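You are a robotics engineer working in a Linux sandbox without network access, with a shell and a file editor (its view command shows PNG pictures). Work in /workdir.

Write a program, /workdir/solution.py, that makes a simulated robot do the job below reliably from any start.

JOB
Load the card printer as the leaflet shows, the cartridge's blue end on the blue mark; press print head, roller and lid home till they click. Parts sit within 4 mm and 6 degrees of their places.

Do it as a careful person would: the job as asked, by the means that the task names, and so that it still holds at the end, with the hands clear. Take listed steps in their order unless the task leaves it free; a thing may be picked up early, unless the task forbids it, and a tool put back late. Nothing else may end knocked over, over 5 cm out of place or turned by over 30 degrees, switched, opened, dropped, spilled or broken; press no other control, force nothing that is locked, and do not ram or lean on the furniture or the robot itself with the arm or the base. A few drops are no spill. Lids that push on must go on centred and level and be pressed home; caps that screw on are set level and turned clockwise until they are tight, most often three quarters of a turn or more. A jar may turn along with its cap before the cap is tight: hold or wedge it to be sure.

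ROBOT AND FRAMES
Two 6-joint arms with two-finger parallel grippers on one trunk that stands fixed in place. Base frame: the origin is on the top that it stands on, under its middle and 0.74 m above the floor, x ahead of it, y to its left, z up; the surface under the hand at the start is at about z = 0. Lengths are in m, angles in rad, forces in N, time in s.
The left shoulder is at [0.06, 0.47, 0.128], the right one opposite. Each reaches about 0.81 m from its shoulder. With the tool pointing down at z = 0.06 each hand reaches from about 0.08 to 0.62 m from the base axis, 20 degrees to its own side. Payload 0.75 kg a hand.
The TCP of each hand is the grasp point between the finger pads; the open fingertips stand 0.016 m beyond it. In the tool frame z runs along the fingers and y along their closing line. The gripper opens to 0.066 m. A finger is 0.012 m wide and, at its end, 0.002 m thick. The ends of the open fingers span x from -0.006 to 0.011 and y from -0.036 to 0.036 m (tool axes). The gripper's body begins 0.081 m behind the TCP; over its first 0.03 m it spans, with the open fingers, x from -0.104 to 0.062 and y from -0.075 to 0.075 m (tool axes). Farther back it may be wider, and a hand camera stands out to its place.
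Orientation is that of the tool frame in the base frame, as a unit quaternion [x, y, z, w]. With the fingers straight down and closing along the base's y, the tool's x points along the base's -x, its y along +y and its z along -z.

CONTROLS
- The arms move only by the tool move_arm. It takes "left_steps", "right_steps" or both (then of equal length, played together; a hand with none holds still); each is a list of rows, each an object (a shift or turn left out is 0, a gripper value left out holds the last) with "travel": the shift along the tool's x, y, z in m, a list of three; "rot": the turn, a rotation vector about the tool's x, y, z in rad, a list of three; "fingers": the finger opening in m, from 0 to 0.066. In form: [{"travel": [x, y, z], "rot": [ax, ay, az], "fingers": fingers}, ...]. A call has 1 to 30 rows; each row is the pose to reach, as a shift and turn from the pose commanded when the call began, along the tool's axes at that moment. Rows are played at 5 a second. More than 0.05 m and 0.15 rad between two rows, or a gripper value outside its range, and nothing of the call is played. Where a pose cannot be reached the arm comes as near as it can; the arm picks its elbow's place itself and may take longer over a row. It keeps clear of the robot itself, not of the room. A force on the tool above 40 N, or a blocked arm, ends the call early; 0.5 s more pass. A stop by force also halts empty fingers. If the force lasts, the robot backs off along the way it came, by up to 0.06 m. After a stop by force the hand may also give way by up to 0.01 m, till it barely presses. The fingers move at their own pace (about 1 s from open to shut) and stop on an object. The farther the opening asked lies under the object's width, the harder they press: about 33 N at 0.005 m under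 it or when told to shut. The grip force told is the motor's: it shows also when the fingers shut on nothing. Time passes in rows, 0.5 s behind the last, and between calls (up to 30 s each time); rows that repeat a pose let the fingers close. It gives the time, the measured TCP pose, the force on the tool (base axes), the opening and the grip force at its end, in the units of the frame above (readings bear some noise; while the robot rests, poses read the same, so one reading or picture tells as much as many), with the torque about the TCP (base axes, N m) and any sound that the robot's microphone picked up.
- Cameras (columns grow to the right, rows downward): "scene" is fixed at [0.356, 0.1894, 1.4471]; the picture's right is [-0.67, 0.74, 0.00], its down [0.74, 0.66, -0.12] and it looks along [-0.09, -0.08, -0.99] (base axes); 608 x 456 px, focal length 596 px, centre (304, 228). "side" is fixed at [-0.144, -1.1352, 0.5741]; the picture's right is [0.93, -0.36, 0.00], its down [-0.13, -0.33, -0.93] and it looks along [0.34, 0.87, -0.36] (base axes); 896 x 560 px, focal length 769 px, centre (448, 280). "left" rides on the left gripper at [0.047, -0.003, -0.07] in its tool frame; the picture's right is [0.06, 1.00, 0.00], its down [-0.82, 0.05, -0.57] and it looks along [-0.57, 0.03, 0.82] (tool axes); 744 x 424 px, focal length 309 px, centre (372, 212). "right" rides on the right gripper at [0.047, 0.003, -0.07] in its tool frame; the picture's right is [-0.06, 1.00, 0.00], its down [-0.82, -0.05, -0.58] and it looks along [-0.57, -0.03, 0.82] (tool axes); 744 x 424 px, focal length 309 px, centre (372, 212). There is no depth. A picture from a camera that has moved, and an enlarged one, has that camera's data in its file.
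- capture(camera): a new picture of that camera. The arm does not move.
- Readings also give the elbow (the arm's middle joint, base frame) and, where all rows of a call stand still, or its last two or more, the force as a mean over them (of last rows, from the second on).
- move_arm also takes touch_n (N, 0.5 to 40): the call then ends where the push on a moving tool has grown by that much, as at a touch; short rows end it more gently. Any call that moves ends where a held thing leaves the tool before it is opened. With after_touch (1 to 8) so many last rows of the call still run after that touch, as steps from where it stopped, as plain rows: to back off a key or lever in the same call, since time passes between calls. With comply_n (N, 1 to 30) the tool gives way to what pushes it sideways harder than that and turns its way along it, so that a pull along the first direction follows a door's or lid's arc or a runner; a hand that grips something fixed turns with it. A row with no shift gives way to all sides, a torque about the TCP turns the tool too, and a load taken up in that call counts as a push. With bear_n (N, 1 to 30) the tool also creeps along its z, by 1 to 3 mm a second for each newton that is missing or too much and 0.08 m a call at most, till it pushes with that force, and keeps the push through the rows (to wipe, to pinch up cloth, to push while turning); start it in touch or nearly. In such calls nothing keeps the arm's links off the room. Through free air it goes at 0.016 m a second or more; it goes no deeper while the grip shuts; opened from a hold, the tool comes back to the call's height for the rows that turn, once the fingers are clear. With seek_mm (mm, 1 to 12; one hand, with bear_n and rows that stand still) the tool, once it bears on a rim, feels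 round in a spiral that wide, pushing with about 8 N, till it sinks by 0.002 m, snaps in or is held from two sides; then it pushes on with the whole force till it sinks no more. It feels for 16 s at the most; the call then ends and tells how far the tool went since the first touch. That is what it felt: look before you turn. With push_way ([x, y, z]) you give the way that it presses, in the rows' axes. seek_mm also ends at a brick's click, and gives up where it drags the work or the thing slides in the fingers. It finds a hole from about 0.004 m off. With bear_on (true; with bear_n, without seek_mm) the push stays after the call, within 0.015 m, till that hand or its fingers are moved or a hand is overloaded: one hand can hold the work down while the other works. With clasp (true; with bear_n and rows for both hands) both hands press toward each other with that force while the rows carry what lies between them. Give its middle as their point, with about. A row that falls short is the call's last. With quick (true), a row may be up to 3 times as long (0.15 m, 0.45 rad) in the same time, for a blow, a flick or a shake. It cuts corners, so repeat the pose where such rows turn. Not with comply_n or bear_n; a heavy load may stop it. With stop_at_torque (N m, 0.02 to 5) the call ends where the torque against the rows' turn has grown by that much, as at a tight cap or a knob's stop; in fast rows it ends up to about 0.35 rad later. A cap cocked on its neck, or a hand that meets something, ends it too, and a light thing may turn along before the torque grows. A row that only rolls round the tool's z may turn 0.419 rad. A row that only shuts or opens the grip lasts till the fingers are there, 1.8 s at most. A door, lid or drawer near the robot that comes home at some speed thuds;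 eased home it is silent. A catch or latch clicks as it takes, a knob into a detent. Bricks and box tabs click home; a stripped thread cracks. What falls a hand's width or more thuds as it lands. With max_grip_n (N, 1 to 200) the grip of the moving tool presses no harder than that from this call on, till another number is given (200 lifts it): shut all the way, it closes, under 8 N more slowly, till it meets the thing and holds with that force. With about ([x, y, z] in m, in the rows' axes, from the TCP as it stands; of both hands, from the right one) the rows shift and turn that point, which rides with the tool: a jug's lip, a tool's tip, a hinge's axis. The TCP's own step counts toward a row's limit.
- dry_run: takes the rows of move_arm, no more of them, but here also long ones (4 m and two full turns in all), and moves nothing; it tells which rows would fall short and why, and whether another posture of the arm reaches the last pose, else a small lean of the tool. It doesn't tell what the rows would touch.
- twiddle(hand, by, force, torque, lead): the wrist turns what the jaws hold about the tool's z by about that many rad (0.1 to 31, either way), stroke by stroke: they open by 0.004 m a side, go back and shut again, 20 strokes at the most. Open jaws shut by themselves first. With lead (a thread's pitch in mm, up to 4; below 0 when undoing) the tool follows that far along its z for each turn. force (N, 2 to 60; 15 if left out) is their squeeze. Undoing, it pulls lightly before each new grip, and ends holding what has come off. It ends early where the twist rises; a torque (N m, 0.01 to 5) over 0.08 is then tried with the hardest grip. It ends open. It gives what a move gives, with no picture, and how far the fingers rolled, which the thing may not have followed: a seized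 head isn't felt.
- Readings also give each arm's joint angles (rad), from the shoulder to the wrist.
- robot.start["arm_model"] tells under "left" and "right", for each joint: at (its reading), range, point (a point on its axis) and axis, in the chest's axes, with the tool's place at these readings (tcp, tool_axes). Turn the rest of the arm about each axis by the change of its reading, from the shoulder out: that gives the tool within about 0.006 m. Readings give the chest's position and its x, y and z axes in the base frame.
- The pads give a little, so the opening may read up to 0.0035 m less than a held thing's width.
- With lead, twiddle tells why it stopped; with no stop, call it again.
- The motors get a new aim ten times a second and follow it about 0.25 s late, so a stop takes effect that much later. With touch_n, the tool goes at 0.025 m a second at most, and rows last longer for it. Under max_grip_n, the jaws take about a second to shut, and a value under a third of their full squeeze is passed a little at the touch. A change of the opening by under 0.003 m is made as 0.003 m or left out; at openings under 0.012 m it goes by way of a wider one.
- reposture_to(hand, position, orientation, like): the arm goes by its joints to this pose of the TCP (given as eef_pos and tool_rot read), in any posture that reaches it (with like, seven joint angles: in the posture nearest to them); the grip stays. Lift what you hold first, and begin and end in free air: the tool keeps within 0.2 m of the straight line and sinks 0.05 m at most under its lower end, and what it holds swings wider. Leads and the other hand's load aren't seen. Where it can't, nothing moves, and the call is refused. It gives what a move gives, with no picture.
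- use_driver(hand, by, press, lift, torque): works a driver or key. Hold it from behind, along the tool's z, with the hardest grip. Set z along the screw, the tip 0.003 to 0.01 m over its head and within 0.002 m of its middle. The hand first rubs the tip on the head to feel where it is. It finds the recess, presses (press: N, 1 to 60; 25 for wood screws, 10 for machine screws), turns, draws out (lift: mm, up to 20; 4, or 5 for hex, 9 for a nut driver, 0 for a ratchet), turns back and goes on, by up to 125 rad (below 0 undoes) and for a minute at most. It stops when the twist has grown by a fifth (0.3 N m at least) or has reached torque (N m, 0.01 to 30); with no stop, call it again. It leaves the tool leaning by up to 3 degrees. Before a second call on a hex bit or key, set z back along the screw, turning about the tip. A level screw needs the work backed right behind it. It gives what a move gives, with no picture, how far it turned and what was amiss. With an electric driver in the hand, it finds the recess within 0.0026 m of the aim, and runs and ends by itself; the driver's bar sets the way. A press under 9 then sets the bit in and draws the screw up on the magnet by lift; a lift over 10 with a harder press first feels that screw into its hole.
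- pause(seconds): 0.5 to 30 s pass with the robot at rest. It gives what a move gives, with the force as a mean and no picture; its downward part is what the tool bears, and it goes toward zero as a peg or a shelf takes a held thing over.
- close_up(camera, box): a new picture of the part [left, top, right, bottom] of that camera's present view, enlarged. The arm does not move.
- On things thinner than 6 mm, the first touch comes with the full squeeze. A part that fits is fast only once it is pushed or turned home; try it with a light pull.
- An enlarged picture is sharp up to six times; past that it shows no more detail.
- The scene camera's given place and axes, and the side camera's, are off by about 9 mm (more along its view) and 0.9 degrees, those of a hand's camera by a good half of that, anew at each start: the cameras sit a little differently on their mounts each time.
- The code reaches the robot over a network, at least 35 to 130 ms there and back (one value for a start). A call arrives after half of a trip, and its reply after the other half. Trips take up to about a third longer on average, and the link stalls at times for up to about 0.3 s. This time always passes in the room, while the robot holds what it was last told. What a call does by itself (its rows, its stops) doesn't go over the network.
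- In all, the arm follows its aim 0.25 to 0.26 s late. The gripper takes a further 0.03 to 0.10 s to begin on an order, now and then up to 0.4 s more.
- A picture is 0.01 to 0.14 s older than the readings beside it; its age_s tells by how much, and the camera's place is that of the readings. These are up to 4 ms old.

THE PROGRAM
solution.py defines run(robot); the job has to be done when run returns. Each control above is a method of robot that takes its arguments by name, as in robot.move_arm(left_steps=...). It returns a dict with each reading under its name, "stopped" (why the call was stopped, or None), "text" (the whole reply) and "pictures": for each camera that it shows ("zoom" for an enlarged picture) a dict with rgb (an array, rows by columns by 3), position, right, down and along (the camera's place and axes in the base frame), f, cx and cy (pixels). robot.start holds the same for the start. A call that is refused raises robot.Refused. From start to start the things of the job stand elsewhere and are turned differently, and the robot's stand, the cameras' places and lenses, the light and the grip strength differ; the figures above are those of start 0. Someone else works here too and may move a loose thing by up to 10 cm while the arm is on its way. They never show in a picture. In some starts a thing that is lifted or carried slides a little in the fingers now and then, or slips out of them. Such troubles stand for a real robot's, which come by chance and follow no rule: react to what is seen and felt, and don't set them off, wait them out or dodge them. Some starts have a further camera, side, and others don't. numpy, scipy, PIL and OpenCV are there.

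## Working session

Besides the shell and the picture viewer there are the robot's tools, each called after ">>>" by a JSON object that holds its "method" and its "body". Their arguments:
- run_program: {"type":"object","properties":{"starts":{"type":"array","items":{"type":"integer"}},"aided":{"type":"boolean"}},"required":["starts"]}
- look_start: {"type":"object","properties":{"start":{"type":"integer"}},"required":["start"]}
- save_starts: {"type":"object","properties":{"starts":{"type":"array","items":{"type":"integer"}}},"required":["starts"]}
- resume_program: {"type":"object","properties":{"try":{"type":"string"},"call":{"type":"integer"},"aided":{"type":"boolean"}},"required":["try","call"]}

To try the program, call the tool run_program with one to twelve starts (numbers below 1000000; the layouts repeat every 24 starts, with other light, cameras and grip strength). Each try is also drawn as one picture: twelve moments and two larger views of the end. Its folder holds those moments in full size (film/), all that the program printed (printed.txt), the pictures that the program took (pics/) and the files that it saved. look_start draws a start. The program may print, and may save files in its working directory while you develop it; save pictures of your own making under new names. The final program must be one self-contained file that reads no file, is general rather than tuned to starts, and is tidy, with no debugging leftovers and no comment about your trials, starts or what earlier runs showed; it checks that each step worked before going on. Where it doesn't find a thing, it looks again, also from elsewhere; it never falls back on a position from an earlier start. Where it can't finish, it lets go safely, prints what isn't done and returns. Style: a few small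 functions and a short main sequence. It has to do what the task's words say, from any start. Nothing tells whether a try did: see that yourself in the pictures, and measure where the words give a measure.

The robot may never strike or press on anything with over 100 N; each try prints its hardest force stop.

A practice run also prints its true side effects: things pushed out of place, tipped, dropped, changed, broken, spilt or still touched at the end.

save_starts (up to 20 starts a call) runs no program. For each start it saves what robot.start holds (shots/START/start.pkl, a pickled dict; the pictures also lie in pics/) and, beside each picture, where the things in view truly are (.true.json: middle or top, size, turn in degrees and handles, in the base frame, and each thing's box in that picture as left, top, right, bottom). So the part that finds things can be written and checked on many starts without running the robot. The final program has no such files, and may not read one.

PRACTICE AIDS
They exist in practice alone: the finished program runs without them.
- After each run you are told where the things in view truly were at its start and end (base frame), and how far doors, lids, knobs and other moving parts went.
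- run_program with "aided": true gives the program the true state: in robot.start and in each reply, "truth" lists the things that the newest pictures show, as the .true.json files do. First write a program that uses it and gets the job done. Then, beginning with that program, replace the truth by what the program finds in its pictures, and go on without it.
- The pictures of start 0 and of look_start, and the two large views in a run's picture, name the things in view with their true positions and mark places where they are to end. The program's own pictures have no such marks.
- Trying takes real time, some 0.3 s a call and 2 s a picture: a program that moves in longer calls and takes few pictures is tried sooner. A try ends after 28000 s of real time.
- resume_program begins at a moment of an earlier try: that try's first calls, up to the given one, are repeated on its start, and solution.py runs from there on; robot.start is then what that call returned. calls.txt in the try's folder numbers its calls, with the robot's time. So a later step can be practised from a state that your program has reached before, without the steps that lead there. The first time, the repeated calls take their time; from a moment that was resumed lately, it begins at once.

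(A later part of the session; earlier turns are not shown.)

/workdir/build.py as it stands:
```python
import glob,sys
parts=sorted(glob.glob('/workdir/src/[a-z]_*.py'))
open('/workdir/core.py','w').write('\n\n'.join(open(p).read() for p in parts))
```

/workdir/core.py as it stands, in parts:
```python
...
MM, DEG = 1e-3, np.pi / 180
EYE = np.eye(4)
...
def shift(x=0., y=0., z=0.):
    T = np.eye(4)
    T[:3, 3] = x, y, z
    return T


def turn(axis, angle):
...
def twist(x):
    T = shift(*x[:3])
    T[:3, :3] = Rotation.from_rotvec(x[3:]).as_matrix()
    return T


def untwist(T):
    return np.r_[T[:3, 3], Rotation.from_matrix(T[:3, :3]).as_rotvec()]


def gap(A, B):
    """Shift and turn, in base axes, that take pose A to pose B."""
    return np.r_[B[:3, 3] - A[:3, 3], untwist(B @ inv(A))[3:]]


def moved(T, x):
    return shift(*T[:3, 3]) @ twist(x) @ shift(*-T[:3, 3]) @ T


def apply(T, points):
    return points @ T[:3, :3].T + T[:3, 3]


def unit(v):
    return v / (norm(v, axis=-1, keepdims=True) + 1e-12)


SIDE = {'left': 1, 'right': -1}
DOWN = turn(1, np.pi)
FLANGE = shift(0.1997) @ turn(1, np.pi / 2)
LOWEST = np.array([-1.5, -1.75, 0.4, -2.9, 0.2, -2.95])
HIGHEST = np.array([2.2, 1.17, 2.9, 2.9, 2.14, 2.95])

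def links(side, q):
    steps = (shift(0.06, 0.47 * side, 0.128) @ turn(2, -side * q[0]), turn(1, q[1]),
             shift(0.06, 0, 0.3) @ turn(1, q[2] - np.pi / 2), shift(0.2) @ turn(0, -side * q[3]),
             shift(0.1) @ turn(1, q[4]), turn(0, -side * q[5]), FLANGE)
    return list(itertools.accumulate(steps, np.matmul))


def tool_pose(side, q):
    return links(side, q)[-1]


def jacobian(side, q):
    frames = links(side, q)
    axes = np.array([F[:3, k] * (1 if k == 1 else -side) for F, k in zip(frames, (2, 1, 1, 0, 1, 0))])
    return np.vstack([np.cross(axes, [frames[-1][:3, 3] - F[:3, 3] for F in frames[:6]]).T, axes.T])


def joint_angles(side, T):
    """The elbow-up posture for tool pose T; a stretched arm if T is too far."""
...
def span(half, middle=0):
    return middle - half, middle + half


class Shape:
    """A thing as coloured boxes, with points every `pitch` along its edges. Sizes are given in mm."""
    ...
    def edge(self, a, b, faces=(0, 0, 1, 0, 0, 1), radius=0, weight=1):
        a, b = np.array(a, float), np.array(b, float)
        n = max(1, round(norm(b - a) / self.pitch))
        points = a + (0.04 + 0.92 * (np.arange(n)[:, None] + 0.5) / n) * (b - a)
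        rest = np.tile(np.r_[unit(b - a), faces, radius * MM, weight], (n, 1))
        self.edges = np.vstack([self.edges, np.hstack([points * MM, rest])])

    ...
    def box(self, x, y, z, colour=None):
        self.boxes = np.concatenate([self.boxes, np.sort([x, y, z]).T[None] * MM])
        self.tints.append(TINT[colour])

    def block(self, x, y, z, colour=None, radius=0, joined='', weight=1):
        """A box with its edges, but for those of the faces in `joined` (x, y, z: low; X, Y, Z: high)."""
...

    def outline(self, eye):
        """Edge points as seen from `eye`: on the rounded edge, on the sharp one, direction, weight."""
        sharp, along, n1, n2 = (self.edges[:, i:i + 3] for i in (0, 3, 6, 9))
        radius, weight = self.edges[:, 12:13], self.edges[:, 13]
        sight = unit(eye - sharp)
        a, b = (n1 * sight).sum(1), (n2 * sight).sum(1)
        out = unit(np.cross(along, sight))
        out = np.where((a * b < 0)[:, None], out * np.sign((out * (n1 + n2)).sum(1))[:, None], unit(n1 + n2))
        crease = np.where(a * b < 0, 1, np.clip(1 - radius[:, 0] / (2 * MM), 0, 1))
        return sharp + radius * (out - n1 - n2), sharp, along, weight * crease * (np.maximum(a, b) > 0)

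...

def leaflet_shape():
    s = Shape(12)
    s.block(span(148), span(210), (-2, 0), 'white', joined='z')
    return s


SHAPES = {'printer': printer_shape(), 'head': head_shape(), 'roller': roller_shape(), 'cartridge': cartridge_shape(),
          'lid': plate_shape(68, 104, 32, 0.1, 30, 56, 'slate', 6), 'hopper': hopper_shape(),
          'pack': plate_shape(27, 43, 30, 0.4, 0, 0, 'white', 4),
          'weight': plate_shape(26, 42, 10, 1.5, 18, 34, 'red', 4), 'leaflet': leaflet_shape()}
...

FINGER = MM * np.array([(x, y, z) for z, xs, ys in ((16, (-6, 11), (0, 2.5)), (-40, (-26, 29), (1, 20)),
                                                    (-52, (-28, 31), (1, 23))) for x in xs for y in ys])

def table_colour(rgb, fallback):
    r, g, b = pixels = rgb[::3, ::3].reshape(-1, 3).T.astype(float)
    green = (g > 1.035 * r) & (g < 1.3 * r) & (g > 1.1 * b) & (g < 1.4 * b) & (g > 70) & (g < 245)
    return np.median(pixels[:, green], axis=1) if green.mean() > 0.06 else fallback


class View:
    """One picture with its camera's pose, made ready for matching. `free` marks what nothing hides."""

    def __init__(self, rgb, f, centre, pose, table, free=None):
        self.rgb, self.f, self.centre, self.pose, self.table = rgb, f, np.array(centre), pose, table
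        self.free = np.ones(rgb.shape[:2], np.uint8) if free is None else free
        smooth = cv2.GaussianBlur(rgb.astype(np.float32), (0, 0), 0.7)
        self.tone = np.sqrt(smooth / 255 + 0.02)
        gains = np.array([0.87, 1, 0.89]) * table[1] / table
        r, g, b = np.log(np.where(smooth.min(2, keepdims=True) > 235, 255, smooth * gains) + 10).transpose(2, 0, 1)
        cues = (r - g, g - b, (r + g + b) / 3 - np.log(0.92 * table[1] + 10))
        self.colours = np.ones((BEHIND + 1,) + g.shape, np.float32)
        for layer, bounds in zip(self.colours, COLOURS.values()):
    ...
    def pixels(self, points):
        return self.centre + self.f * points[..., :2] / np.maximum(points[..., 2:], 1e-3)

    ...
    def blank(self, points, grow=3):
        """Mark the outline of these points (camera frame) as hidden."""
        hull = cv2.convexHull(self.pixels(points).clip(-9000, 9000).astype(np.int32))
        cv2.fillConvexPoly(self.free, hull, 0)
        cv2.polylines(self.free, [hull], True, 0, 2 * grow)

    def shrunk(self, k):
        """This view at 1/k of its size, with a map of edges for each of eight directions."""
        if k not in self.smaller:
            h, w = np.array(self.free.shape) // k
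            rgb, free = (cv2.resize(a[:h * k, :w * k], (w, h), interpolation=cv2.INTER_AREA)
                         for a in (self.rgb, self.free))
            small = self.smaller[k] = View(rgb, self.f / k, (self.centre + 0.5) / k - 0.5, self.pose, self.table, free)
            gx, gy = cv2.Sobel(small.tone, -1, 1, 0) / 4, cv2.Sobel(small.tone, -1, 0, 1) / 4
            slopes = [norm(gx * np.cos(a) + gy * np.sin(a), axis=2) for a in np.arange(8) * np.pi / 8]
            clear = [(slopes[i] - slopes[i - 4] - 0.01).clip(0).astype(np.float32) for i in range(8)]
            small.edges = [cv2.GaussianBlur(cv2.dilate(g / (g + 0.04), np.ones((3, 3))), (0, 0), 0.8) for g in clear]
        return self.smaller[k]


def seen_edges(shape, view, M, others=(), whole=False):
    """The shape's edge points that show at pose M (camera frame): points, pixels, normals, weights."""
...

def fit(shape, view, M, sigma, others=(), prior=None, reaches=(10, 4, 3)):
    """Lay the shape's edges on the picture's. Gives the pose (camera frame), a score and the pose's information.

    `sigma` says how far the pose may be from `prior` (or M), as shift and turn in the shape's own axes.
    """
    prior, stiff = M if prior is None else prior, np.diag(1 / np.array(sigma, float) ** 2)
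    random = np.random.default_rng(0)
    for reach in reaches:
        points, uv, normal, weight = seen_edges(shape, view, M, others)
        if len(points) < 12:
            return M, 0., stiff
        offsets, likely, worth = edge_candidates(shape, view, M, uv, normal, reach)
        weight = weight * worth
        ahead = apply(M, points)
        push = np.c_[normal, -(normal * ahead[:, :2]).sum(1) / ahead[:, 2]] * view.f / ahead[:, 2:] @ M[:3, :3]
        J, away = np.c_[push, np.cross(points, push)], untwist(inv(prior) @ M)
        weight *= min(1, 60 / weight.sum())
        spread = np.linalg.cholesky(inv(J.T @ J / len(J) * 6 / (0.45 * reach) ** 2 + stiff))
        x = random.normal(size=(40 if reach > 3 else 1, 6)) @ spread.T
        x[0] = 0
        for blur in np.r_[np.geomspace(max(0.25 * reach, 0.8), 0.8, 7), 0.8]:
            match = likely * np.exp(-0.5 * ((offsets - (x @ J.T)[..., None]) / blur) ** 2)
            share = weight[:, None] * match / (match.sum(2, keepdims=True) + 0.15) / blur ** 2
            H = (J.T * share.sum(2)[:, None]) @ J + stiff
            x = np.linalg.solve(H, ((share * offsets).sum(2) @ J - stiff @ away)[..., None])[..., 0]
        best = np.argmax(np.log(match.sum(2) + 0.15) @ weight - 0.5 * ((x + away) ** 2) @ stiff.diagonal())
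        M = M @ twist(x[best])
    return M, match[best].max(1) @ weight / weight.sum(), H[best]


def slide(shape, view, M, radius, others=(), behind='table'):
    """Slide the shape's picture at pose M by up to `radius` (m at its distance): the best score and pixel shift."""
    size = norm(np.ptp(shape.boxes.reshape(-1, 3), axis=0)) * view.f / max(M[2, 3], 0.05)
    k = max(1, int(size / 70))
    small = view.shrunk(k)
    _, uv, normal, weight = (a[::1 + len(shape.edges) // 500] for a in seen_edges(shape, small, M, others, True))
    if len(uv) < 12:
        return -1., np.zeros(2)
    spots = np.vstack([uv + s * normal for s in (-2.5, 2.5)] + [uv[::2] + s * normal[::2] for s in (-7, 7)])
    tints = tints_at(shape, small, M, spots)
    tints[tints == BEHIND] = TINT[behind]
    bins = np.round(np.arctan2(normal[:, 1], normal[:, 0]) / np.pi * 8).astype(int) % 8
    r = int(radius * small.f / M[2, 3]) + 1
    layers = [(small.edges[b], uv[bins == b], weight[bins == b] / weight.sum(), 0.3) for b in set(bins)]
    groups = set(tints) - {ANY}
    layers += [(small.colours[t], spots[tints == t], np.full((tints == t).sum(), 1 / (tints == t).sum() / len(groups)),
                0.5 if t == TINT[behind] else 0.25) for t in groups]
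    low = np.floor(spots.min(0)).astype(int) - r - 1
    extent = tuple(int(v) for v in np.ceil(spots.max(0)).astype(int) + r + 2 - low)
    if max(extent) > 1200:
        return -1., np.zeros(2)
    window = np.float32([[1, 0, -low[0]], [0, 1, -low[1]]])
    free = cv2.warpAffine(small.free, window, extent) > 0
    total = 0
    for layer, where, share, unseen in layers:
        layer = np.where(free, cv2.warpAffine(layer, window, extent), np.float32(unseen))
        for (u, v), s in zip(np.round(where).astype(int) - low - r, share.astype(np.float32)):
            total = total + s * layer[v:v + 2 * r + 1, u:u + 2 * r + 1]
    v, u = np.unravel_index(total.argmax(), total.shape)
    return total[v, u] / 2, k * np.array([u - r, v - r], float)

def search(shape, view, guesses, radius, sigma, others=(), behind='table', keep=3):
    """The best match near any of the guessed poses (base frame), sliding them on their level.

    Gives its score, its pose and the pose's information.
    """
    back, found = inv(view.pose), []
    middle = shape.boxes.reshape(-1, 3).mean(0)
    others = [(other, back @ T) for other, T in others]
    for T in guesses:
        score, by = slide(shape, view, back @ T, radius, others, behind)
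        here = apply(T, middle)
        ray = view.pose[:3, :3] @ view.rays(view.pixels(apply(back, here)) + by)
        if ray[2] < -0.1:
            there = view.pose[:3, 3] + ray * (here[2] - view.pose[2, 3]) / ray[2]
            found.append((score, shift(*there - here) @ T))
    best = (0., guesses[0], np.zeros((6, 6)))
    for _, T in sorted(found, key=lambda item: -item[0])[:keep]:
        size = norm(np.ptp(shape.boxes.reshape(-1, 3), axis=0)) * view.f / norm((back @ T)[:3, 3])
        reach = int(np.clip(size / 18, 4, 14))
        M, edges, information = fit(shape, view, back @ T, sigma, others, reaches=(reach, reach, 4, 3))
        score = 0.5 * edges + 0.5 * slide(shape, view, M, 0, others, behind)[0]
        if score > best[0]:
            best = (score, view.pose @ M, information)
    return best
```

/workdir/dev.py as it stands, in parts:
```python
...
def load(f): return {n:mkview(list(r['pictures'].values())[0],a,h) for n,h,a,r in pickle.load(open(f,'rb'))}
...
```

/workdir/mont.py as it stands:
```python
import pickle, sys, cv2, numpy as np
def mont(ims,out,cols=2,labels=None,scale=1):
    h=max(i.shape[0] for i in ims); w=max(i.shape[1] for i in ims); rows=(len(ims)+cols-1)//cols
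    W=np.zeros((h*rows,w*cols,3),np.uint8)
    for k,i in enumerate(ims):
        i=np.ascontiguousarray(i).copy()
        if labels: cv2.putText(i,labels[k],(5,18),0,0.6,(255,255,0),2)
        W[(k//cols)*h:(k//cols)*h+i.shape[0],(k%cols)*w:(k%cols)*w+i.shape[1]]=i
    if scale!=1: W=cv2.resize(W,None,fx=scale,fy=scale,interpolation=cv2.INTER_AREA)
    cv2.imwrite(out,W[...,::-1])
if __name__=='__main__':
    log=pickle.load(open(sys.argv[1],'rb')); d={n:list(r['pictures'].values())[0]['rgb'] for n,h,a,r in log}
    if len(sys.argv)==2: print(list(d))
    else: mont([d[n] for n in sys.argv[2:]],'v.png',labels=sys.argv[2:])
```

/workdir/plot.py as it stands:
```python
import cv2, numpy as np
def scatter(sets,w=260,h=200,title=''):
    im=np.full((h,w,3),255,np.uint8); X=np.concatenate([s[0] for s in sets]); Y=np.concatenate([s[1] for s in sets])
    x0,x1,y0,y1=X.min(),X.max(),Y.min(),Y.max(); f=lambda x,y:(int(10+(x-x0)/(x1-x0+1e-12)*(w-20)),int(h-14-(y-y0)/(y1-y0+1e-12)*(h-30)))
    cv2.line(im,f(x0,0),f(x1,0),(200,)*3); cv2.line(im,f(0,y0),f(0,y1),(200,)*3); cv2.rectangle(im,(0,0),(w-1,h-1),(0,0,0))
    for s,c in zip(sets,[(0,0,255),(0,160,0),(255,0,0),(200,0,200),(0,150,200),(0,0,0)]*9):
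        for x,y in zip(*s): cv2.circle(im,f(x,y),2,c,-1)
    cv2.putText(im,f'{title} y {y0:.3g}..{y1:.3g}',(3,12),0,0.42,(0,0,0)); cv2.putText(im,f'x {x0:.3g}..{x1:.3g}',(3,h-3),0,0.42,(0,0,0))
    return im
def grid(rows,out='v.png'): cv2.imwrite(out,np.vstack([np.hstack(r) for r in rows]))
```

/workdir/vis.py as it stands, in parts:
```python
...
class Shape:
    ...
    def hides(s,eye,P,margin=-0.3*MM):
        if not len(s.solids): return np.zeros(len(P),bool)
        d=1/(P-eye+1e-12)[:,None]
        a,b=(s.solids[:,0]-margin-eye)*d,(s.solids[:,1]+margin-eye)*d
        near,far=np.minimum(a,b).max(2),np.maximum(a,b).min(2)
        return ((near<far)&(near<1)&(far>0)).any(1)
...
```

```bash
cd /workdir; python3 - <<'E'
from dev import *
V=load('grip1.pkl'); L={n:(h,a) for n,h,a,r in pickle.load(open('grip1.pkl','rb'))}
mount=shift(.04705,-.00385,-.07036)@twist(np.r_[0,0,0,np.array([-28.08,-26.45,83.63])*DEG])@twist(np.array([.43,-3.48,4.4,-.71,-.1,.27])/U)
F=MM*np.array([(x,y,z) for z,xs,ys in ((15.7,(-1.5,8.5),(0,2)),(-36,(-20,27),(4,20))) for x in xs for y in ys])
G=MM*np.array([(x,y,z) for z,xs,ys in ((-36,(-20,27),(4,20)),(-52,(-25,32),(2,25))) for x in xs for y in ys])
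ims=[]
for k in ('w0.066','w0.028','w0.012','w0.054'):
    v=V[k]; h,a=L[k]; im=(255*(v.rgb/255.)**.55).astype(np.uint8)
    for g in (-1,1):
      for P,c in ((F,(255,0,255)),(G,(0,255,255))):
        uv=v.pixels(apply(inv(mount),(P+[0,a[h+'_width']/2,0])*[1,g,1])); cv2.polylines(im,[cv2.convexHull(uv.clip(-9000,9000).astype(np.int32))],True,c,1)
    ims.append(im)
os.system('rm -f v.png'); mont(ims,'v.png')
E
```

```text
(no output)
```

View /workdir/v.png

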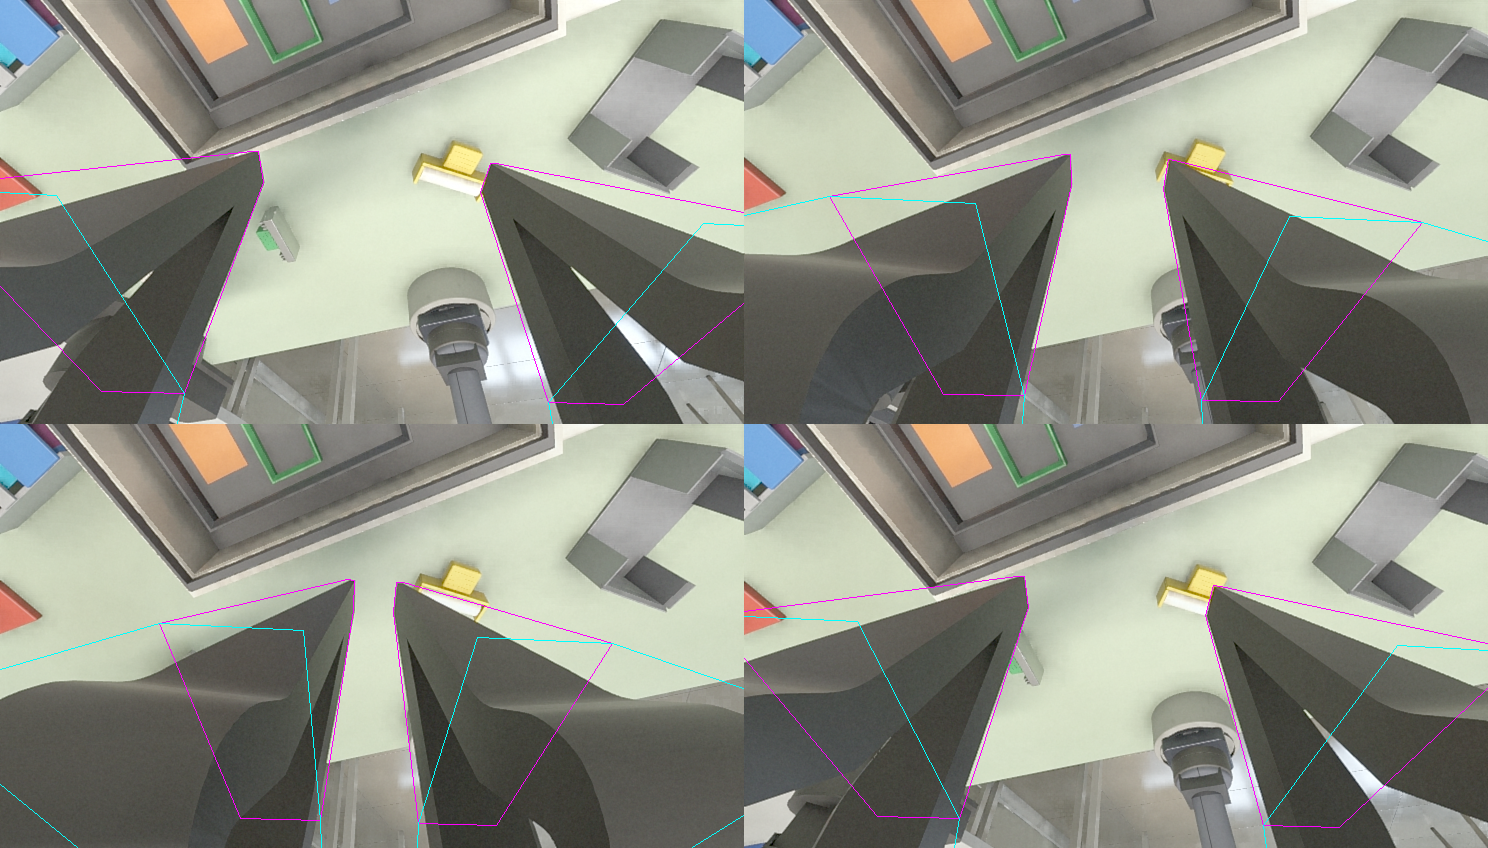

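```bash
cd /workdir; cp -r src src_old1; python3 - <<'E'
s=open('src/a_geometry.py').read()
s=s.replace('''def apply(T, points):''','''def adjoint(T):
    R = T[:3, :3]
    return np.block([[R, np.cross(T[:3, 3], R.T).T], [np.zeros((3, 3)), R]])


def apply(T, points):''')
s=s.replace('''def moved(T, x):
    return shift(*T[:3, 3]) @ twist(x) @ shift(*-T[:3, 3]) @ T
''','''def moved(T, x):
    return shift(*T[:3, 3]) @ twist(x) @ shift(*-T[:3, 3]) @ T


def between(A, B, share):
    return moved(A, gap(A, B) * share)


def spreads(mm, degrees):
    """Three shifts and three turns, from one figure for all or one for each."""
    return np.r_[np.ones(3) * mm * MM, np.ones(3) * degrees * DEG]
''')
s=s.replace('''LOWEST = np.array([-1.5, -1.75, 0.4, -2.9, 0.2, -2.95])
HIGHEST = np.array([2.2, 1.17, 2.9, 2.9, 2.14, 2.95])''','''LOWEST = np.array([-1.0, -1.6, 0.7, -1.9, 0.3, -2.9])
HIGHEST = np.array([2.0, 1.12, 2.75, 1.9, 2.1, 2.9])''')
s=s.replace('''def jacobian(side, q):
    frames = links(side, q)
''','''def jacobian(side, q):
    """How the joints shift and turn the tool, in base axes about the base's origin."""
    frames = links(side, q)
''').replace("np.cross(axes, [frames[-1][:3, 3] - F[:3, 3] for F in frames[:6]]).T","np.cross([F[:3, 3] for F in frames[:6]], axes).T")
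s+='''

def corners(x, y, z):
    return MM * np.array(list(itertools.product(x, y, z)), float)


def wedge(*ends):
    """Eight corners of a piece of finger from its two ends: z, x and y of the inner side, x and y of the outer."""
    return MM * np.array([(x, y, z) for z, *sides in ends for xs, y in (sides[:2], sides[2:]) for x in xs])


PAD = shift(3.5 * MM, 0, 13 * MM)
KNUCKLE, ROOT = (-36, (-20, 27), 5, (-12, 19), 24.5), (-52, (-25, 32), 2, (-17, 24), 27)
FINGER = [wedge((15.7, (-1.5, 8.5), 0, (-1.5, 8.5), 2), KNUCKLE), wedge(KNUCKLE, ROOT),
          wedge(ROOT, (-78, (-25, 30), 2, (-17, 22), 27))]
HAND = [corners((-22, 22), (-76, 76), (-106, -76)), corners((20, 63), (-15, 15), (-102, -72)),
        corners((-112, -20), (-28, 28), (-145, -85)), corners((-32, 32), (-38, 38), (-230, -100))]
LIMBS = [(0, corners((-75, 75), (-75, 75), (-128, 25))), (1, corners((-25, 45), (-30, 30), (0, 325))),
         (2, corners((-30, 290), (-35, 35), (-28, 28)))]


def finger_pieces(width):
    return [(piece + [0, width / 2, 0]) * [1, g, 1] for piece in FINGER for g in (-1, 1)]


def arm_pieces(side, q, width):
    """The whole arm as convex pieces of eight corners."""
    frames = links(side, q)
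    return ([apply(frames[-1], piece) for piece in finger_pieces(width) + HAND]
            + [apply(frames[i], piece) for i, piece in LIMBS])
'''
open('src/a_geometry.py','w').write(s)

s=open('src/b_shapes.py').read()
s=s.replace('''    def outline(self, eye):''','''    def bounds(self):
        return np.array([self.boxes[:, 0].min(0), self.boxes[:, 1].max(0)])

    def outline(self, eye):''')
s=s.replace('''def leaflet_shape():''','''def fingers_shape(width):
    s = Shape(2)
    s.box(span(1), span(1), (-80, -79))
    for g in (-1, 1):
        for a, b, weight in (((8.5, 0, 15.7), (-1.4, 0, 15.7), 3), ((-1.4, 0, 15.7), (-17.4, 4.4, -30), 1),
                             ((8.5, 1.9, 15.7), (16.7, 19.7, -25), 1)):
            s.edge(*(np.add([a, b], [0, width / MM / 2, 0]) * [1, g, 1]), (0, 0, -1, 0, 0, -1), weight=weight)
    return s


def leaflet_shape():''')
open('src/b_shapes.py','w').write(s)

s=open('src/c_vision.py').read()
a=s.index('FINGER = '); b=s.index('def table_colour'); s=s[:a]+s[b:]
s=s.replace('''    """One picture with its camera's pose, made ready for matching. `free` marks what nothing hides."""

    def __init__(self, rgb, f, centre, pose, table, free=None):
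        self.rgb, self.f, self.centre, self.pose, self.table = rgb, f, np.array(centre), pose, table''','''    """One picture of the named camera, made ready for matching. `free` marks what nothing hides."""

    def __init__(self, camera, rgb, f, centre, table, free=None):
        self.camera, self.rgb, self.f, self.centre, self.table = camera, rgb, f, np.array(centre), table''')
s=s.replace('''            small = self.smaller[k] = View(rgb, self.f / k, (self.centre + 0.5) / k - 0.5, self.pose, self.table, free)''','''            small = View(self.camera, rgb, self.f / k, (self.centre + 0.5) / k - 0.5, self.table, free)''')
s=s.replace('''for g in clear]
''','''for g in clear]
            self.smaller[k] = small
''')
s=s.replace('''        hull = cv2.convexHull(self.pixels(points).clip(-9000, 9000).astype(np.int32))
''','''        ahead, behind = points[points[:, 2] > 0.005], points[points[:, 2] <= 0.005]
        if len(ahead) == 0:
            return
        cuts = [a + (b - a) * (a[2] - 0.005) / (a[2] - b[2]) for a in ahead for b in behind]
        hull = cv2.convexHull(self.pixels(np.array([*ahead, *cuts])).clip(-30000, 30000).astype(np.int32))
''')
s=s.replace('''def fit(shape, view, M, sigma, others=(), prior=None, reaches=(10, 4, 3)):
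    """Lay the shape's edges on the picture's. Gives the pose (camera frame), a score and the pose's information.

    `sigma` says how far the pose may be from `prior` (or M), as shift and turn in the shape's own axes.
    """
    prior, stiff = M if prior is None else prior, np.diag(1 / np.array(sigma, float) ** 2)
    random = np.random.default_rng(0)''','''def fit(shape, view, M, doubt, others, reaches):
    """Lay the shape's edges on the picture's, from pose M (camera frame) with covariance `doubt` (own axes).

    Gives the pose, a score and the information that the picture holds on the pose.
    """
    prior, stiff, random = M, inv(doubt), np.random.default_rng(0)''')
s=s.replace("return M, 0., stiff","return M, 0., 0 * stiff").replace("((x + away) ** 2) @ stiff.diagonal())","((x + away) @ stiff * (x + away)).sum(1))").replace("weight.sum(), H[best]","weight.sum(), H[best] - stiff")
s=s.replace("    size = norm(np.ptp(shape.boxes.reshape(-1, 3), axis=0)) * view.f / max(M[2, 3], 0.05)\n    k = max(1, int(size / 70))","    k = max(1, int(apparent_size(shape, view, M) / 70))")
s=s.replace('''def slide(''','''def apparent_size(shape, view, M):
    return min(norm(np.diff(shape.bounds(), axis=0)) * view.f / norm(apply(M, shape.bounds().mean(0))), 500)


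def slide(''')
s=s.replace('''    _, uv, normal, weight = (a[::1 + len(shape.edges) // 500] for a in seen_edges(shape, small, M, others, True))
    if len(uv) < 12:''','''    r = int(min(radius * small.f / max(apply(M, shape.bounds().mean(0))[2], 0.05), 60)) + 1
    _, uv, normal, weight = seen_edges(shape, small, M, others, True)
    near = np.flatnonzero((uv > -r).all(1) & (uv < np.array(small.free.shape[::-1]) + r).all(1))
    uv, normal, weight = (a[near[::1 + len(near) // 300]] for a in (uv, normal, weight))
    if len(uv) < 12:''')
s=s.replace("    r = int(radius * small.f / M[2, 3]) + 1\n","").replace("""    if max(extent) > 1200:
        return -1., np.zeros(2)
""","")
a=s.index('def search(')
s=s[:a]+'''def nudged(shape, view, M, doubt, by):
    """The likeliest pose whose picture lies `by` pixels from that of pose M."""
    middle = shape.bounds().mean(0)
    goal = view.pixels(apply(M, middle)) + by
    for _ in range(2):
        here = view.pixels(apply(M, middle))
        J = np.array([view.pixels(apply(M @ twist(x), middle)) - here for x in np.eye(6) * 1e-5]).T * 1e5
        M = M @ twist(doubt @ J.T @ np.linalg.solve(J @ doubt @ J.T + np.eye(2), goal - here))
    return M


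def search(shape, view, guesses, doubt, others=(), behind='table', keep=3):
    """The best match near any of the guessed poses (camera frame): its score, pose and information."""
    middle = shift(*shape.bounds().mean(0))
    lever = adjoint(inv(middle))[:3]
    radius = 2 * np.sqrt(np.linalg.eigvalsh(lever @ doubt @ lever.T)[-1])
    slid = sorted((slide(shape, view, M, radius, others, behind) + (M,) for M in guesses), key=lambda s: -s[0])
    best = (0., guesses[0], np.zeros((6, 6)))
    for _, by, M in slid[:keep]:
        reach = int(np.clip(apparent_size(shape, view, M) / 18, 4, 14))
        M, edges, information = fit(shape, view, nudged(shape, view, M, doubt, by), doubt, others, (reach, reach, 4, 3))
        score = 0.5 * edges + 0.5 * slide(shape, view, M, 0, others, behind)[0]
        if score > best[0]:
            best = (score, M, information)
    return best
'''
open('src/c_vision.py','w').write(s)
E
cat > src/d_belief.py <<'E'
# ---------------------------------------------------------------- where everything is

class Belief:
    """A Kalman filter over a tree of frames: the things, the cameras, and the errors of the arms' readings."""

    SLACK, BLUR = spreads(0.7, 0.15), spreads(0.4, 0.2)

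    def __init__(self):
        self.parent, self.local, self.slot, self.readings, self.offsets = {}, {}, {}, {}, {}
        self.P = np.zeros((0, 0))

    def put(self, name, parent, local, sigma):
        """Set a frame anew in its parent; `sigma` holds its doubt in the parent's axes."""
        if name not in self.slot:
            self.slot[name], self.P = slice(len(self.P), len(self.P) + 6), np.pad(self.P, (0, 6))
        k, axes = self.slot[name], np.kron(np.eye(2), local[:3, :3])
        self.parent[name], self.local[name] = parent, local
        self.P[k], self.P[:, k] = 0, 0
        self.P[k, k] = axes.T @ np.diag(np.square(sigma)) @ axes

    def add_arm(self, hand, q, camera):
        self.put(hand + ' base', None, EYE, spreads((5, 4, 2), 0.2))
        self.put(hand + ' joints', None, EYE, [0.018, 0.008, 0.01, 0.045, 0.025, 0.035])
        self.put(hand, hand + ' base', EYE, self.SLACK)
        self.put(hand + ' camera', hand, inv(tool_pose(SIDE[hand], q)) @ camera, spreads(4.5, 0.5))
        self.readings[hand], self.offsets[hand] = q, np.zeros(6)

    def read(self, hand, q):
        """Take new joint readings; what was known of the hand's slack fades with the way gone."""
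        kept, k = np.exp(-norm(q - self.readings[hand]) / 0.6), self.slot[hand]
        self.readings[hand], self.local[hand] = q, twist(kept * untwist(self.local[hand]))
        self.P[k] *= kept
        self.P[:, k] *= kept
        self.P[k, k] += np.diag((1 - kept ** 2) * self.SLACK ** 2)

    def locate(self, name):
        """A frame's pose in the base frame, and how the errors shift and turn it there."""
        if name is None:
            return EYE, np.zeros((6, len(self.P)))
        T, G = self.locate(self.parent[name])
        if name in SIDE:
            q = self.readings[name] + self.offsets[name]
            G[:, self.slot[name + ' joints']] = adjoint(T) @ jacobian(SIDE[name], q)
            T = T @ tool_pose(SIDE[name], q)
        T = T @ self.local[name]
        G[:, self.slot[name]] = adjoint(T)
        return T, G

    def pose(self, name):
        return self.locate(name)[0]

    def relate(self, name, frame):
        """A frame's pose in another, and how the errors move it there, in its own axes."""
        (T, G), (C, F) = self.locate(name), self.locate(frame)
        return inv(C) @ T, adjoint(inv(T)) @ (G - F)

    def expect(self, name, frame):
        M, J = self.relate(name, frame)
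        return M, J @ self.P @ J.T

    def learn(self, name, camera, M, information, limit=30):
        """Take in a pose that a camera saw, unless it is too unlikely."""
        expected, J = self.relate(name, camera)
        news = untwist(inv(expected) @ M)
        blur = np.diag(self.BLUR ** 2 + (0.05 * np.repeat([norm(news[:3]), norm(news[3:])], 3)) ** 2)
        W = information @ inv(np.eye(6) + (blur + J @ self.P @ J.T) @ information)
        self.surprise = news @ W @ news
        if self.surprise > limit:
            return False
        gain = self.P @ J.T @ W
        self.P = self.P - gain @ J @ self.P
        self.P, change = (self.P + self.P.T) / 2, gain @ news
        for frame, k in self.slot.items():
            self.local[frame] = self.local[frame] @ twist(change[k])
        for hand in SIDE:
            self.offsets[hand] = self.offsets[hand] + change[self.slot[hand + ' joints']]
        return True

    def posture(self, hand, T):
        """The joint readings at which the tool is truly at T."""
        T = inv(self.local[hand + ' base']) @ T @ inv(self.local[hand])
        return joint_angles(SIDE[hand], T) - self.offsets[hand]

    def tool(self, hand, q):
        return self.local[hand + ' base'] @ tool_pose(SIDE[hand], q + self.offsets[hand]) @ self.local[hand]
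E
cat > src/e_arm.py <<'E'
# ---------------------------------------------------------------- moving a soft arm

class Trouble(Exception):
    """A step did not work."""


YIELD = 1 / np.array([43, 265, 227, 78, 37, 10.4])
FRICTION = MM * np.array([4.5, 11, 7, 2, 1.5, 5.5])
OPEN = 0.066


def read_posture(reply, hand):
    T = shift(*reply[hand + '_eef_pos'])
    T[:3, :3] = Rotation.from_quat(reply[hand + '_tool_rot']).as_matrix()
    return joint_angles(SIDE[hand], T)


def strides(side, a, b, step):
    """Postures from a (left out) to b, at most `step` apart in the tool's place and three times that in rad."""
    for n in itertools.count(1):
        postures = np.linspace(a, b, n + 1)
        poses = [tool_pose(side, q) for q in postures]
        if max(norm(untwist(inv(A) @ B) / [1, 1, 1, 3, 3, 3]) for A, B in zip(poses, poses[1:])) < step:
            return list(postures[1:])


class Arm:
    """Commands joint postures ahead of sag and friction, and learns what its commands still miss by."""

    def __init__(self, robot, belief, hand):
        self.robot, self.belief, self.hand, self.side = robot, belief, hand, SIDE[hand]
        self.q = self.goal = read_posture(robot.start, hand)
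        self.width, self.heard = robot.start[hand + '_width'], ''
        self.way, self.doubt = np.zeros(6), 9.
        self.aim = self.order(self.q, 0)

    def order(self, q, push):
        """The command that holds posture q while the pads push down with `push` newtons."""
        tool, J = tool_pose(self.side, q), jacobian(self.side, q)
        loads = ((apply(tool, np.array([-0.01, 0, -0.16])), 10.), ((tool @ PAD)[:3, 3], -push))
        torque = sum(J.T @ np.r_[0, 0, up, np.cross(point, [0, 0, up])] for point, up in loads)
        return q + FRICTION * self.way + YIELD * torque

    def follow(self, postures, push=0., free=True, **options):
        """Go through the postures; `free` says that nothing is touched at the end."""
        orders, start = [self.aim], self.q
        for q, force in zip(postures, np.ones(len(postures)) * push):
            self.way = np.where(abs(q - self.goal) > 0.5 * MM, np.sign(q - self.goal), self.way)
            self.goal = q
            orders += strides(self.side, orders[-1], self.order(q, force), 0.032)
        for i in range(1, len(orders), 26):
            if self.play(orders[i:i + 26], **options):
                self.goal, self.way, self.doubt = self.q, np.zeros(6), 9.
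                self.aim = self.order(self.q, 0)
                raise Trouble(f'the {self.hand} arm was stopped: {self.reply["stopped"]}')
        self.doubt += 0.5 + 2 * norm(self.q - start)
        if free:
            self.doubt /= 1 + self.doubt
            self.aim = self.aim + self.doubt * (self.order(self.q, 0) - self.aim)

    def play(self, orders, fingers=None, **options):
        back = inv(tool_pose(self.side, self.aim))
        steps = [untwist(back @ tool_pose(self.side, q)) for q in orders]
        rows = [{'travel': list(x[:3]), 'rot': list(x[3:])} | ({} if fingers is None else {'fingers': fingers})
                for x in steps]
        self.reply = self.robot.move_arm(**{self.hand + '_steps': rows}, **options)
        self.aim, self.q = orders[-1], read_posture(self.reply, self.hand)
        self.width, self.heard = self.reply[self.hand + '_width'], self.heard + self.reply['text']
        self.belief.read(self.hand, self.q)
        return self.reply['stopped']

    def grip(self, opening, **options):
        for _ in range(3):
            before = self.width
            self.play([self.aim] * 3, fingers=opening, **options)
            if abs(self.width - opening) < MM or abs(self.width - before) < 0.3 * MM:
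                break

    def line(self, T, step=0.015, **options):
        """Take the tool straight to T."""
        A = self.belief.tool(self.hand, self.goal)
        n = 1 + int(norm(gap(A, T) / [1, 1, 1, 3, 3, 3]) / step)
        self.follow([self.belief.posture(self.hand, between(A, T, min(i / n, 1))) for i in range(1, n + 2)], **options)

    def settle(self, T, tolerance, rise=0.012, tries=6):
        """Come down to T with all joints on the move, again and again till the tool rests close enough."""
        for _ in range(tries):
            goal = self.belief.posture(self.hand, T)
            back = self.belief.posture(self.hand, shift(z=rise) @ T) - goal
            back = np.where(back < 0, -1, 1) * np.maximum(abs(back), 0.012)
            self.follow([goal + share * back for share in (1, 1, 0.66, 0.33, 0, 0)])
            if norm(gap(self.belief.tool(self.hand, self.q), T)[:3] * [1, 1, 0.5]) < tolerance:
                break
E
cat > dev.py <<'E'
import pickle, json, time, os, sys
os.system('python3 /workdir/build.py')
sys.path.insert(0,'/workdir')
from core import *
from mont import mont
np.set_printoptions(precision=2,suppress=True,linewidth=200)
U=np.r_[[1e3]*3,[1/DEG]*3]
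def rd(r,h):
    T=shift(*r[h+'_eef_pos']); T[:3,:3]=Rotation.from_quat(r[h+'_tool_rot']).as_matrix(); return T
def campose(pic):
    T=shift(*pic['position']); u,_,vt=np.linalg.svd(np.array([pic['right'],pic['down'],pic['along']]).T); T[:3,:3]=u@vt; return T
def mkview(pic,name='x'):
    v=View(name,pic['rgb'],pic['f'],(pic['cx']-.5,pic['cy']-.5),table_colour(pic['rgb'],np.array([136.,148,122]))); v.pose=campose(pic); return v
NAME={'ribbon cartridge':'cartridge','card hopper':'hopper','blank card pack':'pack','card weight':'weight','print head':'head','cleaning roller':'roller','printer lid':'lid','card printer':'printer','card printer leaflet':'leaflet'}
def truth(things):
    out={}
    for t in things:
        n=NAME[t['name']]; y=t['yaw']*DEG
        out[n]=shift(*t['centre'])@(turn(2,y)@turn(1,np.pi/2) if t['tilt']>45 else turn(2,y+(0 if n in('head','roller') else np.pi/2)))@shift(z=-t['size'][2]/2)
    return out
def draw(name,v,M,im=None,z=1,col=(255,0,255),others=()):
    if im is None: im=cv2.resize((255*(v.rgb/255.)**.7*(.6+.4*v.free[...,None])).astype(np.uint8),None,fx=z,fy=z,interpolation=cv2.INTER_CUBIC)
    P,uv,n,w=seen_edges(SHAPES[name] if isinstance(name,str) else name,v,M,others)
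    for p in (uv+.5)*z-.5: cv2.circle(im,tuple(int(x) for x in p*16),14,col,-1,cv2.LINE_AA,4)
    return im
E
cat > solution.py <<'E'
import sys; sys.path.insert(0,'/workdir')
from dev import *
def run(robot):
    B=Belief(); A={}; rng=np.random.default_rng(0)
    for h in SIDE: B.add_arm(h,read_posture(robot.start,h),campose(robot.start['pictures'][h])); A[h]=Arm(robot,B,h)
    A['right'].line(shift(.3,-.45,.25)@DOWN,.03); a=A['left']
    for p in ((.3,.3,.17),(.33,.03,.17),(.16,.2,.15)):
        for mode in ('line','settle'):
            E=[]
            for k in range(8):
                T=shift(*(np.array(p)+rng.uniform(-.02,.02,3)))@turn(2,rng.uniform(-.5,.5))@DOWN; a.line(shift(z=.04)@T,.03); e=[]
                for i in range(3):
                    a.line(T) if mode=='line' else a.settle(T,0,tries=1); e.append(gap(T,B.pose('left'))*U)
                E.append(e)
            print(p,mode,*[np.sqrt((np.array(E)[:,i]**2).mean(0)) for i in range(3)])
    a.grip(0.); log=[]
    for p in ((.25,.48),(.48,.36),(.56,.22)):
        T=shift(*p,.022)@DOWN; a.line(shift(z=.12)@T,.03); a.line(T); q=B.posture('left',shift(z=-.008)@T)
        for F in (0,5,10,15,20,25,15,5):
            a.follow([q]*4,push=F,free=False); r=a.reply
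            print(p,F,gap(T,B.pose('left'))*U,r['left_mean force'],(a.aim-a.q)*1e3)
        a.line(shift(z=.12)@T,.03)
E
```

```text
(no output)
```

>>> {"method": "run_program", "body": {"starts": [1], "aided": true}}

```text
start 1: the program crashed; ended at 335 s after 202 calls; force stops 1, the hardest at 40 N; side effects: none; picture: runs/012_start1/film.png
truly, at the start (base frame, m): ribbon cartridge middle [0.411, 0.225, 0.031], turned -83.0 degrees; card hopper middle [0.188, -0.2, 0.028], turned 140.0 degrees; blank card pack middle [0.167, 0.267, 0.015], turned 108.0 degrees; card weight middle [0.323, 0.387, 0.017], turned 88.0 degrees; print head middle [0.171, 0.147, 0.012], turned 83.0 degrees; cleaning roller middle [0.184, -0.05, 0.01], turned -40.0 degrees; printer lid middle [0.487, -0.388, 0.028], turned 79.0 degrees; card printer middle [0.355, -0.065, 0.053], turned -90.0 degrees; card printer leaflet middle [0.605, -0.036, 0.133], turned -87.0 degrees
truly, at the end (base frame, m): ribbon cartridge middle [0.411, 0.225, 0.031], turned -83.0 degrees; card hopper middle [0.188, -0.2, 0.028], turned 140.0 degrees; blank card pack middle [0.167, 0.267, 0.015], turned 108.0 degrees; card weight middle [0.323, 0.387, 0.017], turned 88.0 degrees; print head middle [0.171, 0.147, 0.012], turned 83.0 degrees; cleaning roller middle [0.184, -0.05, 0.01], turned -40.0 degrees; printer lid middle [0.487, -0.388, 0.028], turned 79.0 degrees; card printer middle [0.355, -0.065, 0.053], turned -90.0 degrees
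(0.3, 0.3, 0.17) line [1.72 1.81 1.96 0.17 0.2  0.46] [1.33 1.34 2.54 0.25 0.36 0.34] [1.05 0.9  2.51 0.28 0.42 0.25]
(0.3, 0.3, 0.17) settle [0.89 0.98 1.31 0.19 0.22 0.19] [0.82 0.74 0.9  0.12 0.18 0.16] [1.07 0.6  0.56 0.11 0.11 0.14]
(0.33, 0.03, 0.17) line [0.87 0.98 1.1  0.18 0.22 0.28] [0.77 0.72 0.72 0.17 0.12 0.3 ] [0.82 0.97 0.65 0.12 0.14 0.27]
(0.33, 0.03, 0.17) settle [1.14 0.92 2.79 0.26 0.19 0.17] [0.55 1.17 0.98 0.14 0.15 0.12] [0.73 0.67 0.79 0.17 0.15 0.1 ]
(0.16, 0.2, 0.15) line [0.91 0.79 1.27 0.19 0.15 0.39] [0.8  0.59 1.53 0.23 0.14 0.32] [0.86 0.77 1.73 0.37 0.16 0.26]
(0.16, 0.2, 0.15) settle [0.86 0.99 1.58 0.23 0.27 0.21] [1.09 1.12 0.89 0.19 0.11 0.23] [0.86 0.73 0.64 0.12 0.14 0.17]
(0.25, 0.48) 0 [-1.1   1.1  -6.    0.11  0.    0.  ] [-7.01, 1.54, 21.09] [ -0.5   14.49  -2.9    0.95 -14.67  -3.6 ]
(0.25, 0.48) 5 [-1.1   1.   -6.    0.11  0.    0.  ] [-3.76, 2.28, 21.88] [ -1.02  18.03   1.5    0.96 -15.14  -4.13]
(0.25, 0.48) 10 [-1.1   1.1  -6.1   0.11 -0.    0.11] [-2.51, 1.11, 27.74] [ -0.5   21.17   5.79   0.97 -15.1   -5.61]
(0.25, 0.48) 15 [-1.    1.   -6.1   0.23 -0.    0.11] [-2.68, 3.43, 30.01] [ -3.16  24.43  10.44   3.88 -15.45 -10.38]
(0.25, 0.48) 20 [-1.    1.1  -6.2   0.11 -0.    0.11] [-4.57, 2.2, 35.78] [ -0.53  27.5   14.8    0.98 -15.5   -5.64]
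Traceback (most recent call last):
  File "solution.py", line 20, in run
    a.follow([q]*4,push=F,free=False); r=a.reply
    ~~~~~~~~^^^^^^^^^^^^^^^^^^^^^^^^^
  File "/workdir/core.py", line 669, in follow
    raise Trouble(f'the {self.hand} arm was stopped: {self.reply["stopped"]}')
core.Trouble: the left arm was stopped: stopped in row 4 (left hand): the force on the tool passed its limit at 40 N (the readings are from after the stop); the commanded pose is now the measured one
```

```bash
cd /workdir; cat > solution.py <<'E'
import sys; sys.path.insert(0,'/workdir')
from dev import *
def run(robot):
    B=Belief(); A={}; rng=np.random.default_rng(0)
    for h in SIDE: B.add_arm(h,read_posture(robot.start,h),campose(robot.start['pictures'][h])); A[h]=Arm(robot,B,h)
    A['right'].line(shift(.3,-.45,.25)@DOWN,.03); a=A['left']
    a.grip(0.); log=[]
    for p,R in (((.27,.5),EYE),((.5,.38),EYE),((.5,.38),turn(1,-.5)),((.52,.38),turn(0,.5)),((.56,.22),turn(1,-.3))):
        T=shift(*p,.012)@R@DOWN@inv(PAD); a.line(shift(z=.12)@T,.03); a.line(T)
        try:
            a.line(shift(z=-.013)@T,free=False); q=a.q; aim0=a.order(q,0); J=jacobian(1,q); P=(tool_pose(1,q)@PAD)[:3,3]
            for F in [[0,0,z] for z in (3,8,13,18,23,28,18,8)]+[[x,y,15] for x,y in ((5,0),(0,5),(-5,0),(0,-5),(5,0),(0,0))]:
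                F=-np.array(F,float); o=aim0+YIELD*(J.T@np.r_[F,np.cross(P,F)]); a.play(strides(1,a.aim,o,.03)+[o]*3); r=a.reply
                if r['stopped']: raise Trouble
                log.append((p,R,F,a.aim,a.q,r))
                if r['left_mean force'][2]>31: break
        except Trouble: a.goal=a.q; a.aim=a.q; a.doubt=9
        a.line(shift(z=.12)@T,.03)
    pickle.dump(log,open('log.pkl','wb'))
E
cat > id6.py <<'E'
from dev import *
from plot import *
L=pickle.load(open(sys.argv[1]+'/log.pkl','rb')); S={}
for p,R,F,aim,q,r in L:
    J=jacobian(1,q); P=tool_pose(1,q)[:3,3]; W=np.array(r['left_mean force']); t=J.T@np.r_[W,np.cross(P,W)+r['left_moment']]
    S.setdefault((p,R[0,0],R[1,1]),[]).append(np.r_[(aim-q)*1e3,-t,F,W,P*1e3])
S=[np.array(s) for s in S.values()]
grid([[scatter([(s[:,j],s[:,6+j]) for s in S],w=400,h=260,title=str(j)) for j in js] for js in ((0,1,2),(3,4,5))])
for s in S: print(np.c_[s[:,12:18],s[:,18:]-s[0,18:]][[0,2,4,-1]].round(1).tolist()); print('   slopes',[round(1e3*np.polyfit(s[:,j],s[:,6+j],1)[0]) for j in range(6)])
E
```

```text
(no output)
```

>>> {"method": "run_program", "body": {"starts": [1], "aided": true}}

```text
start 1: the program ran to its end; ended at 140 s after 84 calls; force stops 0; side effects: none; picture: runs/013_start1/film.png
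truly, at the start (base frame, m): ribbon cartridge middle [0.411, 0.225, 0.031], turned -83.0 degrees; card hopper middle [0.188, -0.2, 0.028], turned 140.0 degrees; blank card pack middle [0.167, 0.267, 0.015], turned 108.0 degrees; card weight middle [0.323, 0.387, 0.017], turned 88.0 degrees; print head middle [0.171, 0.147, 0.012], turned 83.0 degrees; cleaning roller middle [0.184, -0.05, 0.01], turned -40.0 degrees; printer lid middle [0.487, -0.388, 0.028], turned 79.0 degrees; card printer middle [0.355, -0.065, 0.053], turned -90.0 degrees; card printer leaflet middle [0.605, -0.036, 0.133], turned -87.0 degrees
truly, at the end (base frame, m): ribbon cartridge middle [0.411, 0.225, 0.031], turned -83.0 degrees; card hopper middle [0.188, -0.2, 0.028], turned 140.0 degrees; blank card pack middle [0.167, 0.267, 0.015], turned 108.0 degrees; card weight middle [0.323, 0.387, 0.017], turned 88.0 degrees; print head middle [0.171, 0.147, 0.012], turned 83.0 degrees; cleaning roller middle [0.184, -0.05, 0.01], turned -40.0 degrees; printer lid middle [0.487, -0.388, 0.028], turned 79.0 degrees; card printer leaflet middle [0.611, -0.038, 0.133], turned -88.0 degrees; card printer middle [0.355, -0.065, 0.053], turned -90.0 degrees
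```

```bash
cd /workdir; rm -f v.png; python3 id6.py runs/013_start1
```

```text
[[-0.0, -0.0, -3.0, 0.2, 1.4, 13.0, 0.0, 0.0, 0.0], [-0.0, -0.0, -13.0, 0.8, 1.5, 19.8, 0.0, 0.0, -0.2], [-0.0, -0.0, -23.0, 4.0, 0.4, 21.8, 0.0, 0.0, -0.2], [-0.0, -0.0, -15.0, -1.4, -1.5, 20.8, -1.2, 0.1, -0.4]]
   slopes [60, 139, 188, 87, 69, -12]
[[-0.0, -0.0, -3.0, -3.7, 0.6, 8.4, 0.0, 0.0, 0.0], [-0.0, -0.0, -13.0, -1.5, 0.2, 16.7, 0.2, 0.0, -0.3], [-0.0, -0.0, -23.0, 3.8, -1.5, 27.3, 0.2, -0.0, -0.6], [-0.0, -0.0, -15.0, 3.1, -0.8, 19.1, 0.4, 0.1, -0.4]]
   slopes [74, 243, 210, 73, 63, 16]
[[-0.0, -0.0, -3.0, -3.7, 1.4, 8.8, 0.0, 0.0, 0.0], [-0.0, -0.0, -13.0, 1.5, 0.6, 15.2, 0.1, -0.3, -0.4], [-0.0, -0.0, -23.0, 7.2, -1.1, 20.1, 0.1, -0.5, -0.7], [-0.0, -0.0, -15.0, 2.6, -1.2, 20.9, -0.6, -0.1, -0.6]]
   slopes [71, 204, 247, 20, 74, 7]
[[-0.0, -0.0, -3.0, -1.7, 0.9, 8.0, 0.0, 0.0, 0.0], [-0.0, -0.0, -13.0, -5.0, 1.8, 19.2, 0.0, -0.2, -0.5], [-0.0, -0.0, -23.0, -0.0, -1.4, 29.7, 0.0, -0.3, -0.7], [-0.0, -0.0, -28.0, -4.4, -0.2, 33.8, 0.1, -0.3, -0.8]]
   slopes [147, 273, 270, 53, 56, 17]
[[-0.0, -0.0, -3.0, -3.1, 1.8, 6.7, 0.0, 0.0, 0.0], [-0.0, -0.0, -13.0, -0.5, 0.6, 15.4, 0.0, -0.2, -0.4], [-0.0, -0.0, -23.0, 5.0, -2.0, 21.6, 0.1, -0.4, -0.7], [-0.0, -0.0, -15.0, 6.4, -2.7, 17.2, -0.5, -0.1, -0.6]]
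   slopes [72, 269, 230, 74, 102, 6]
```

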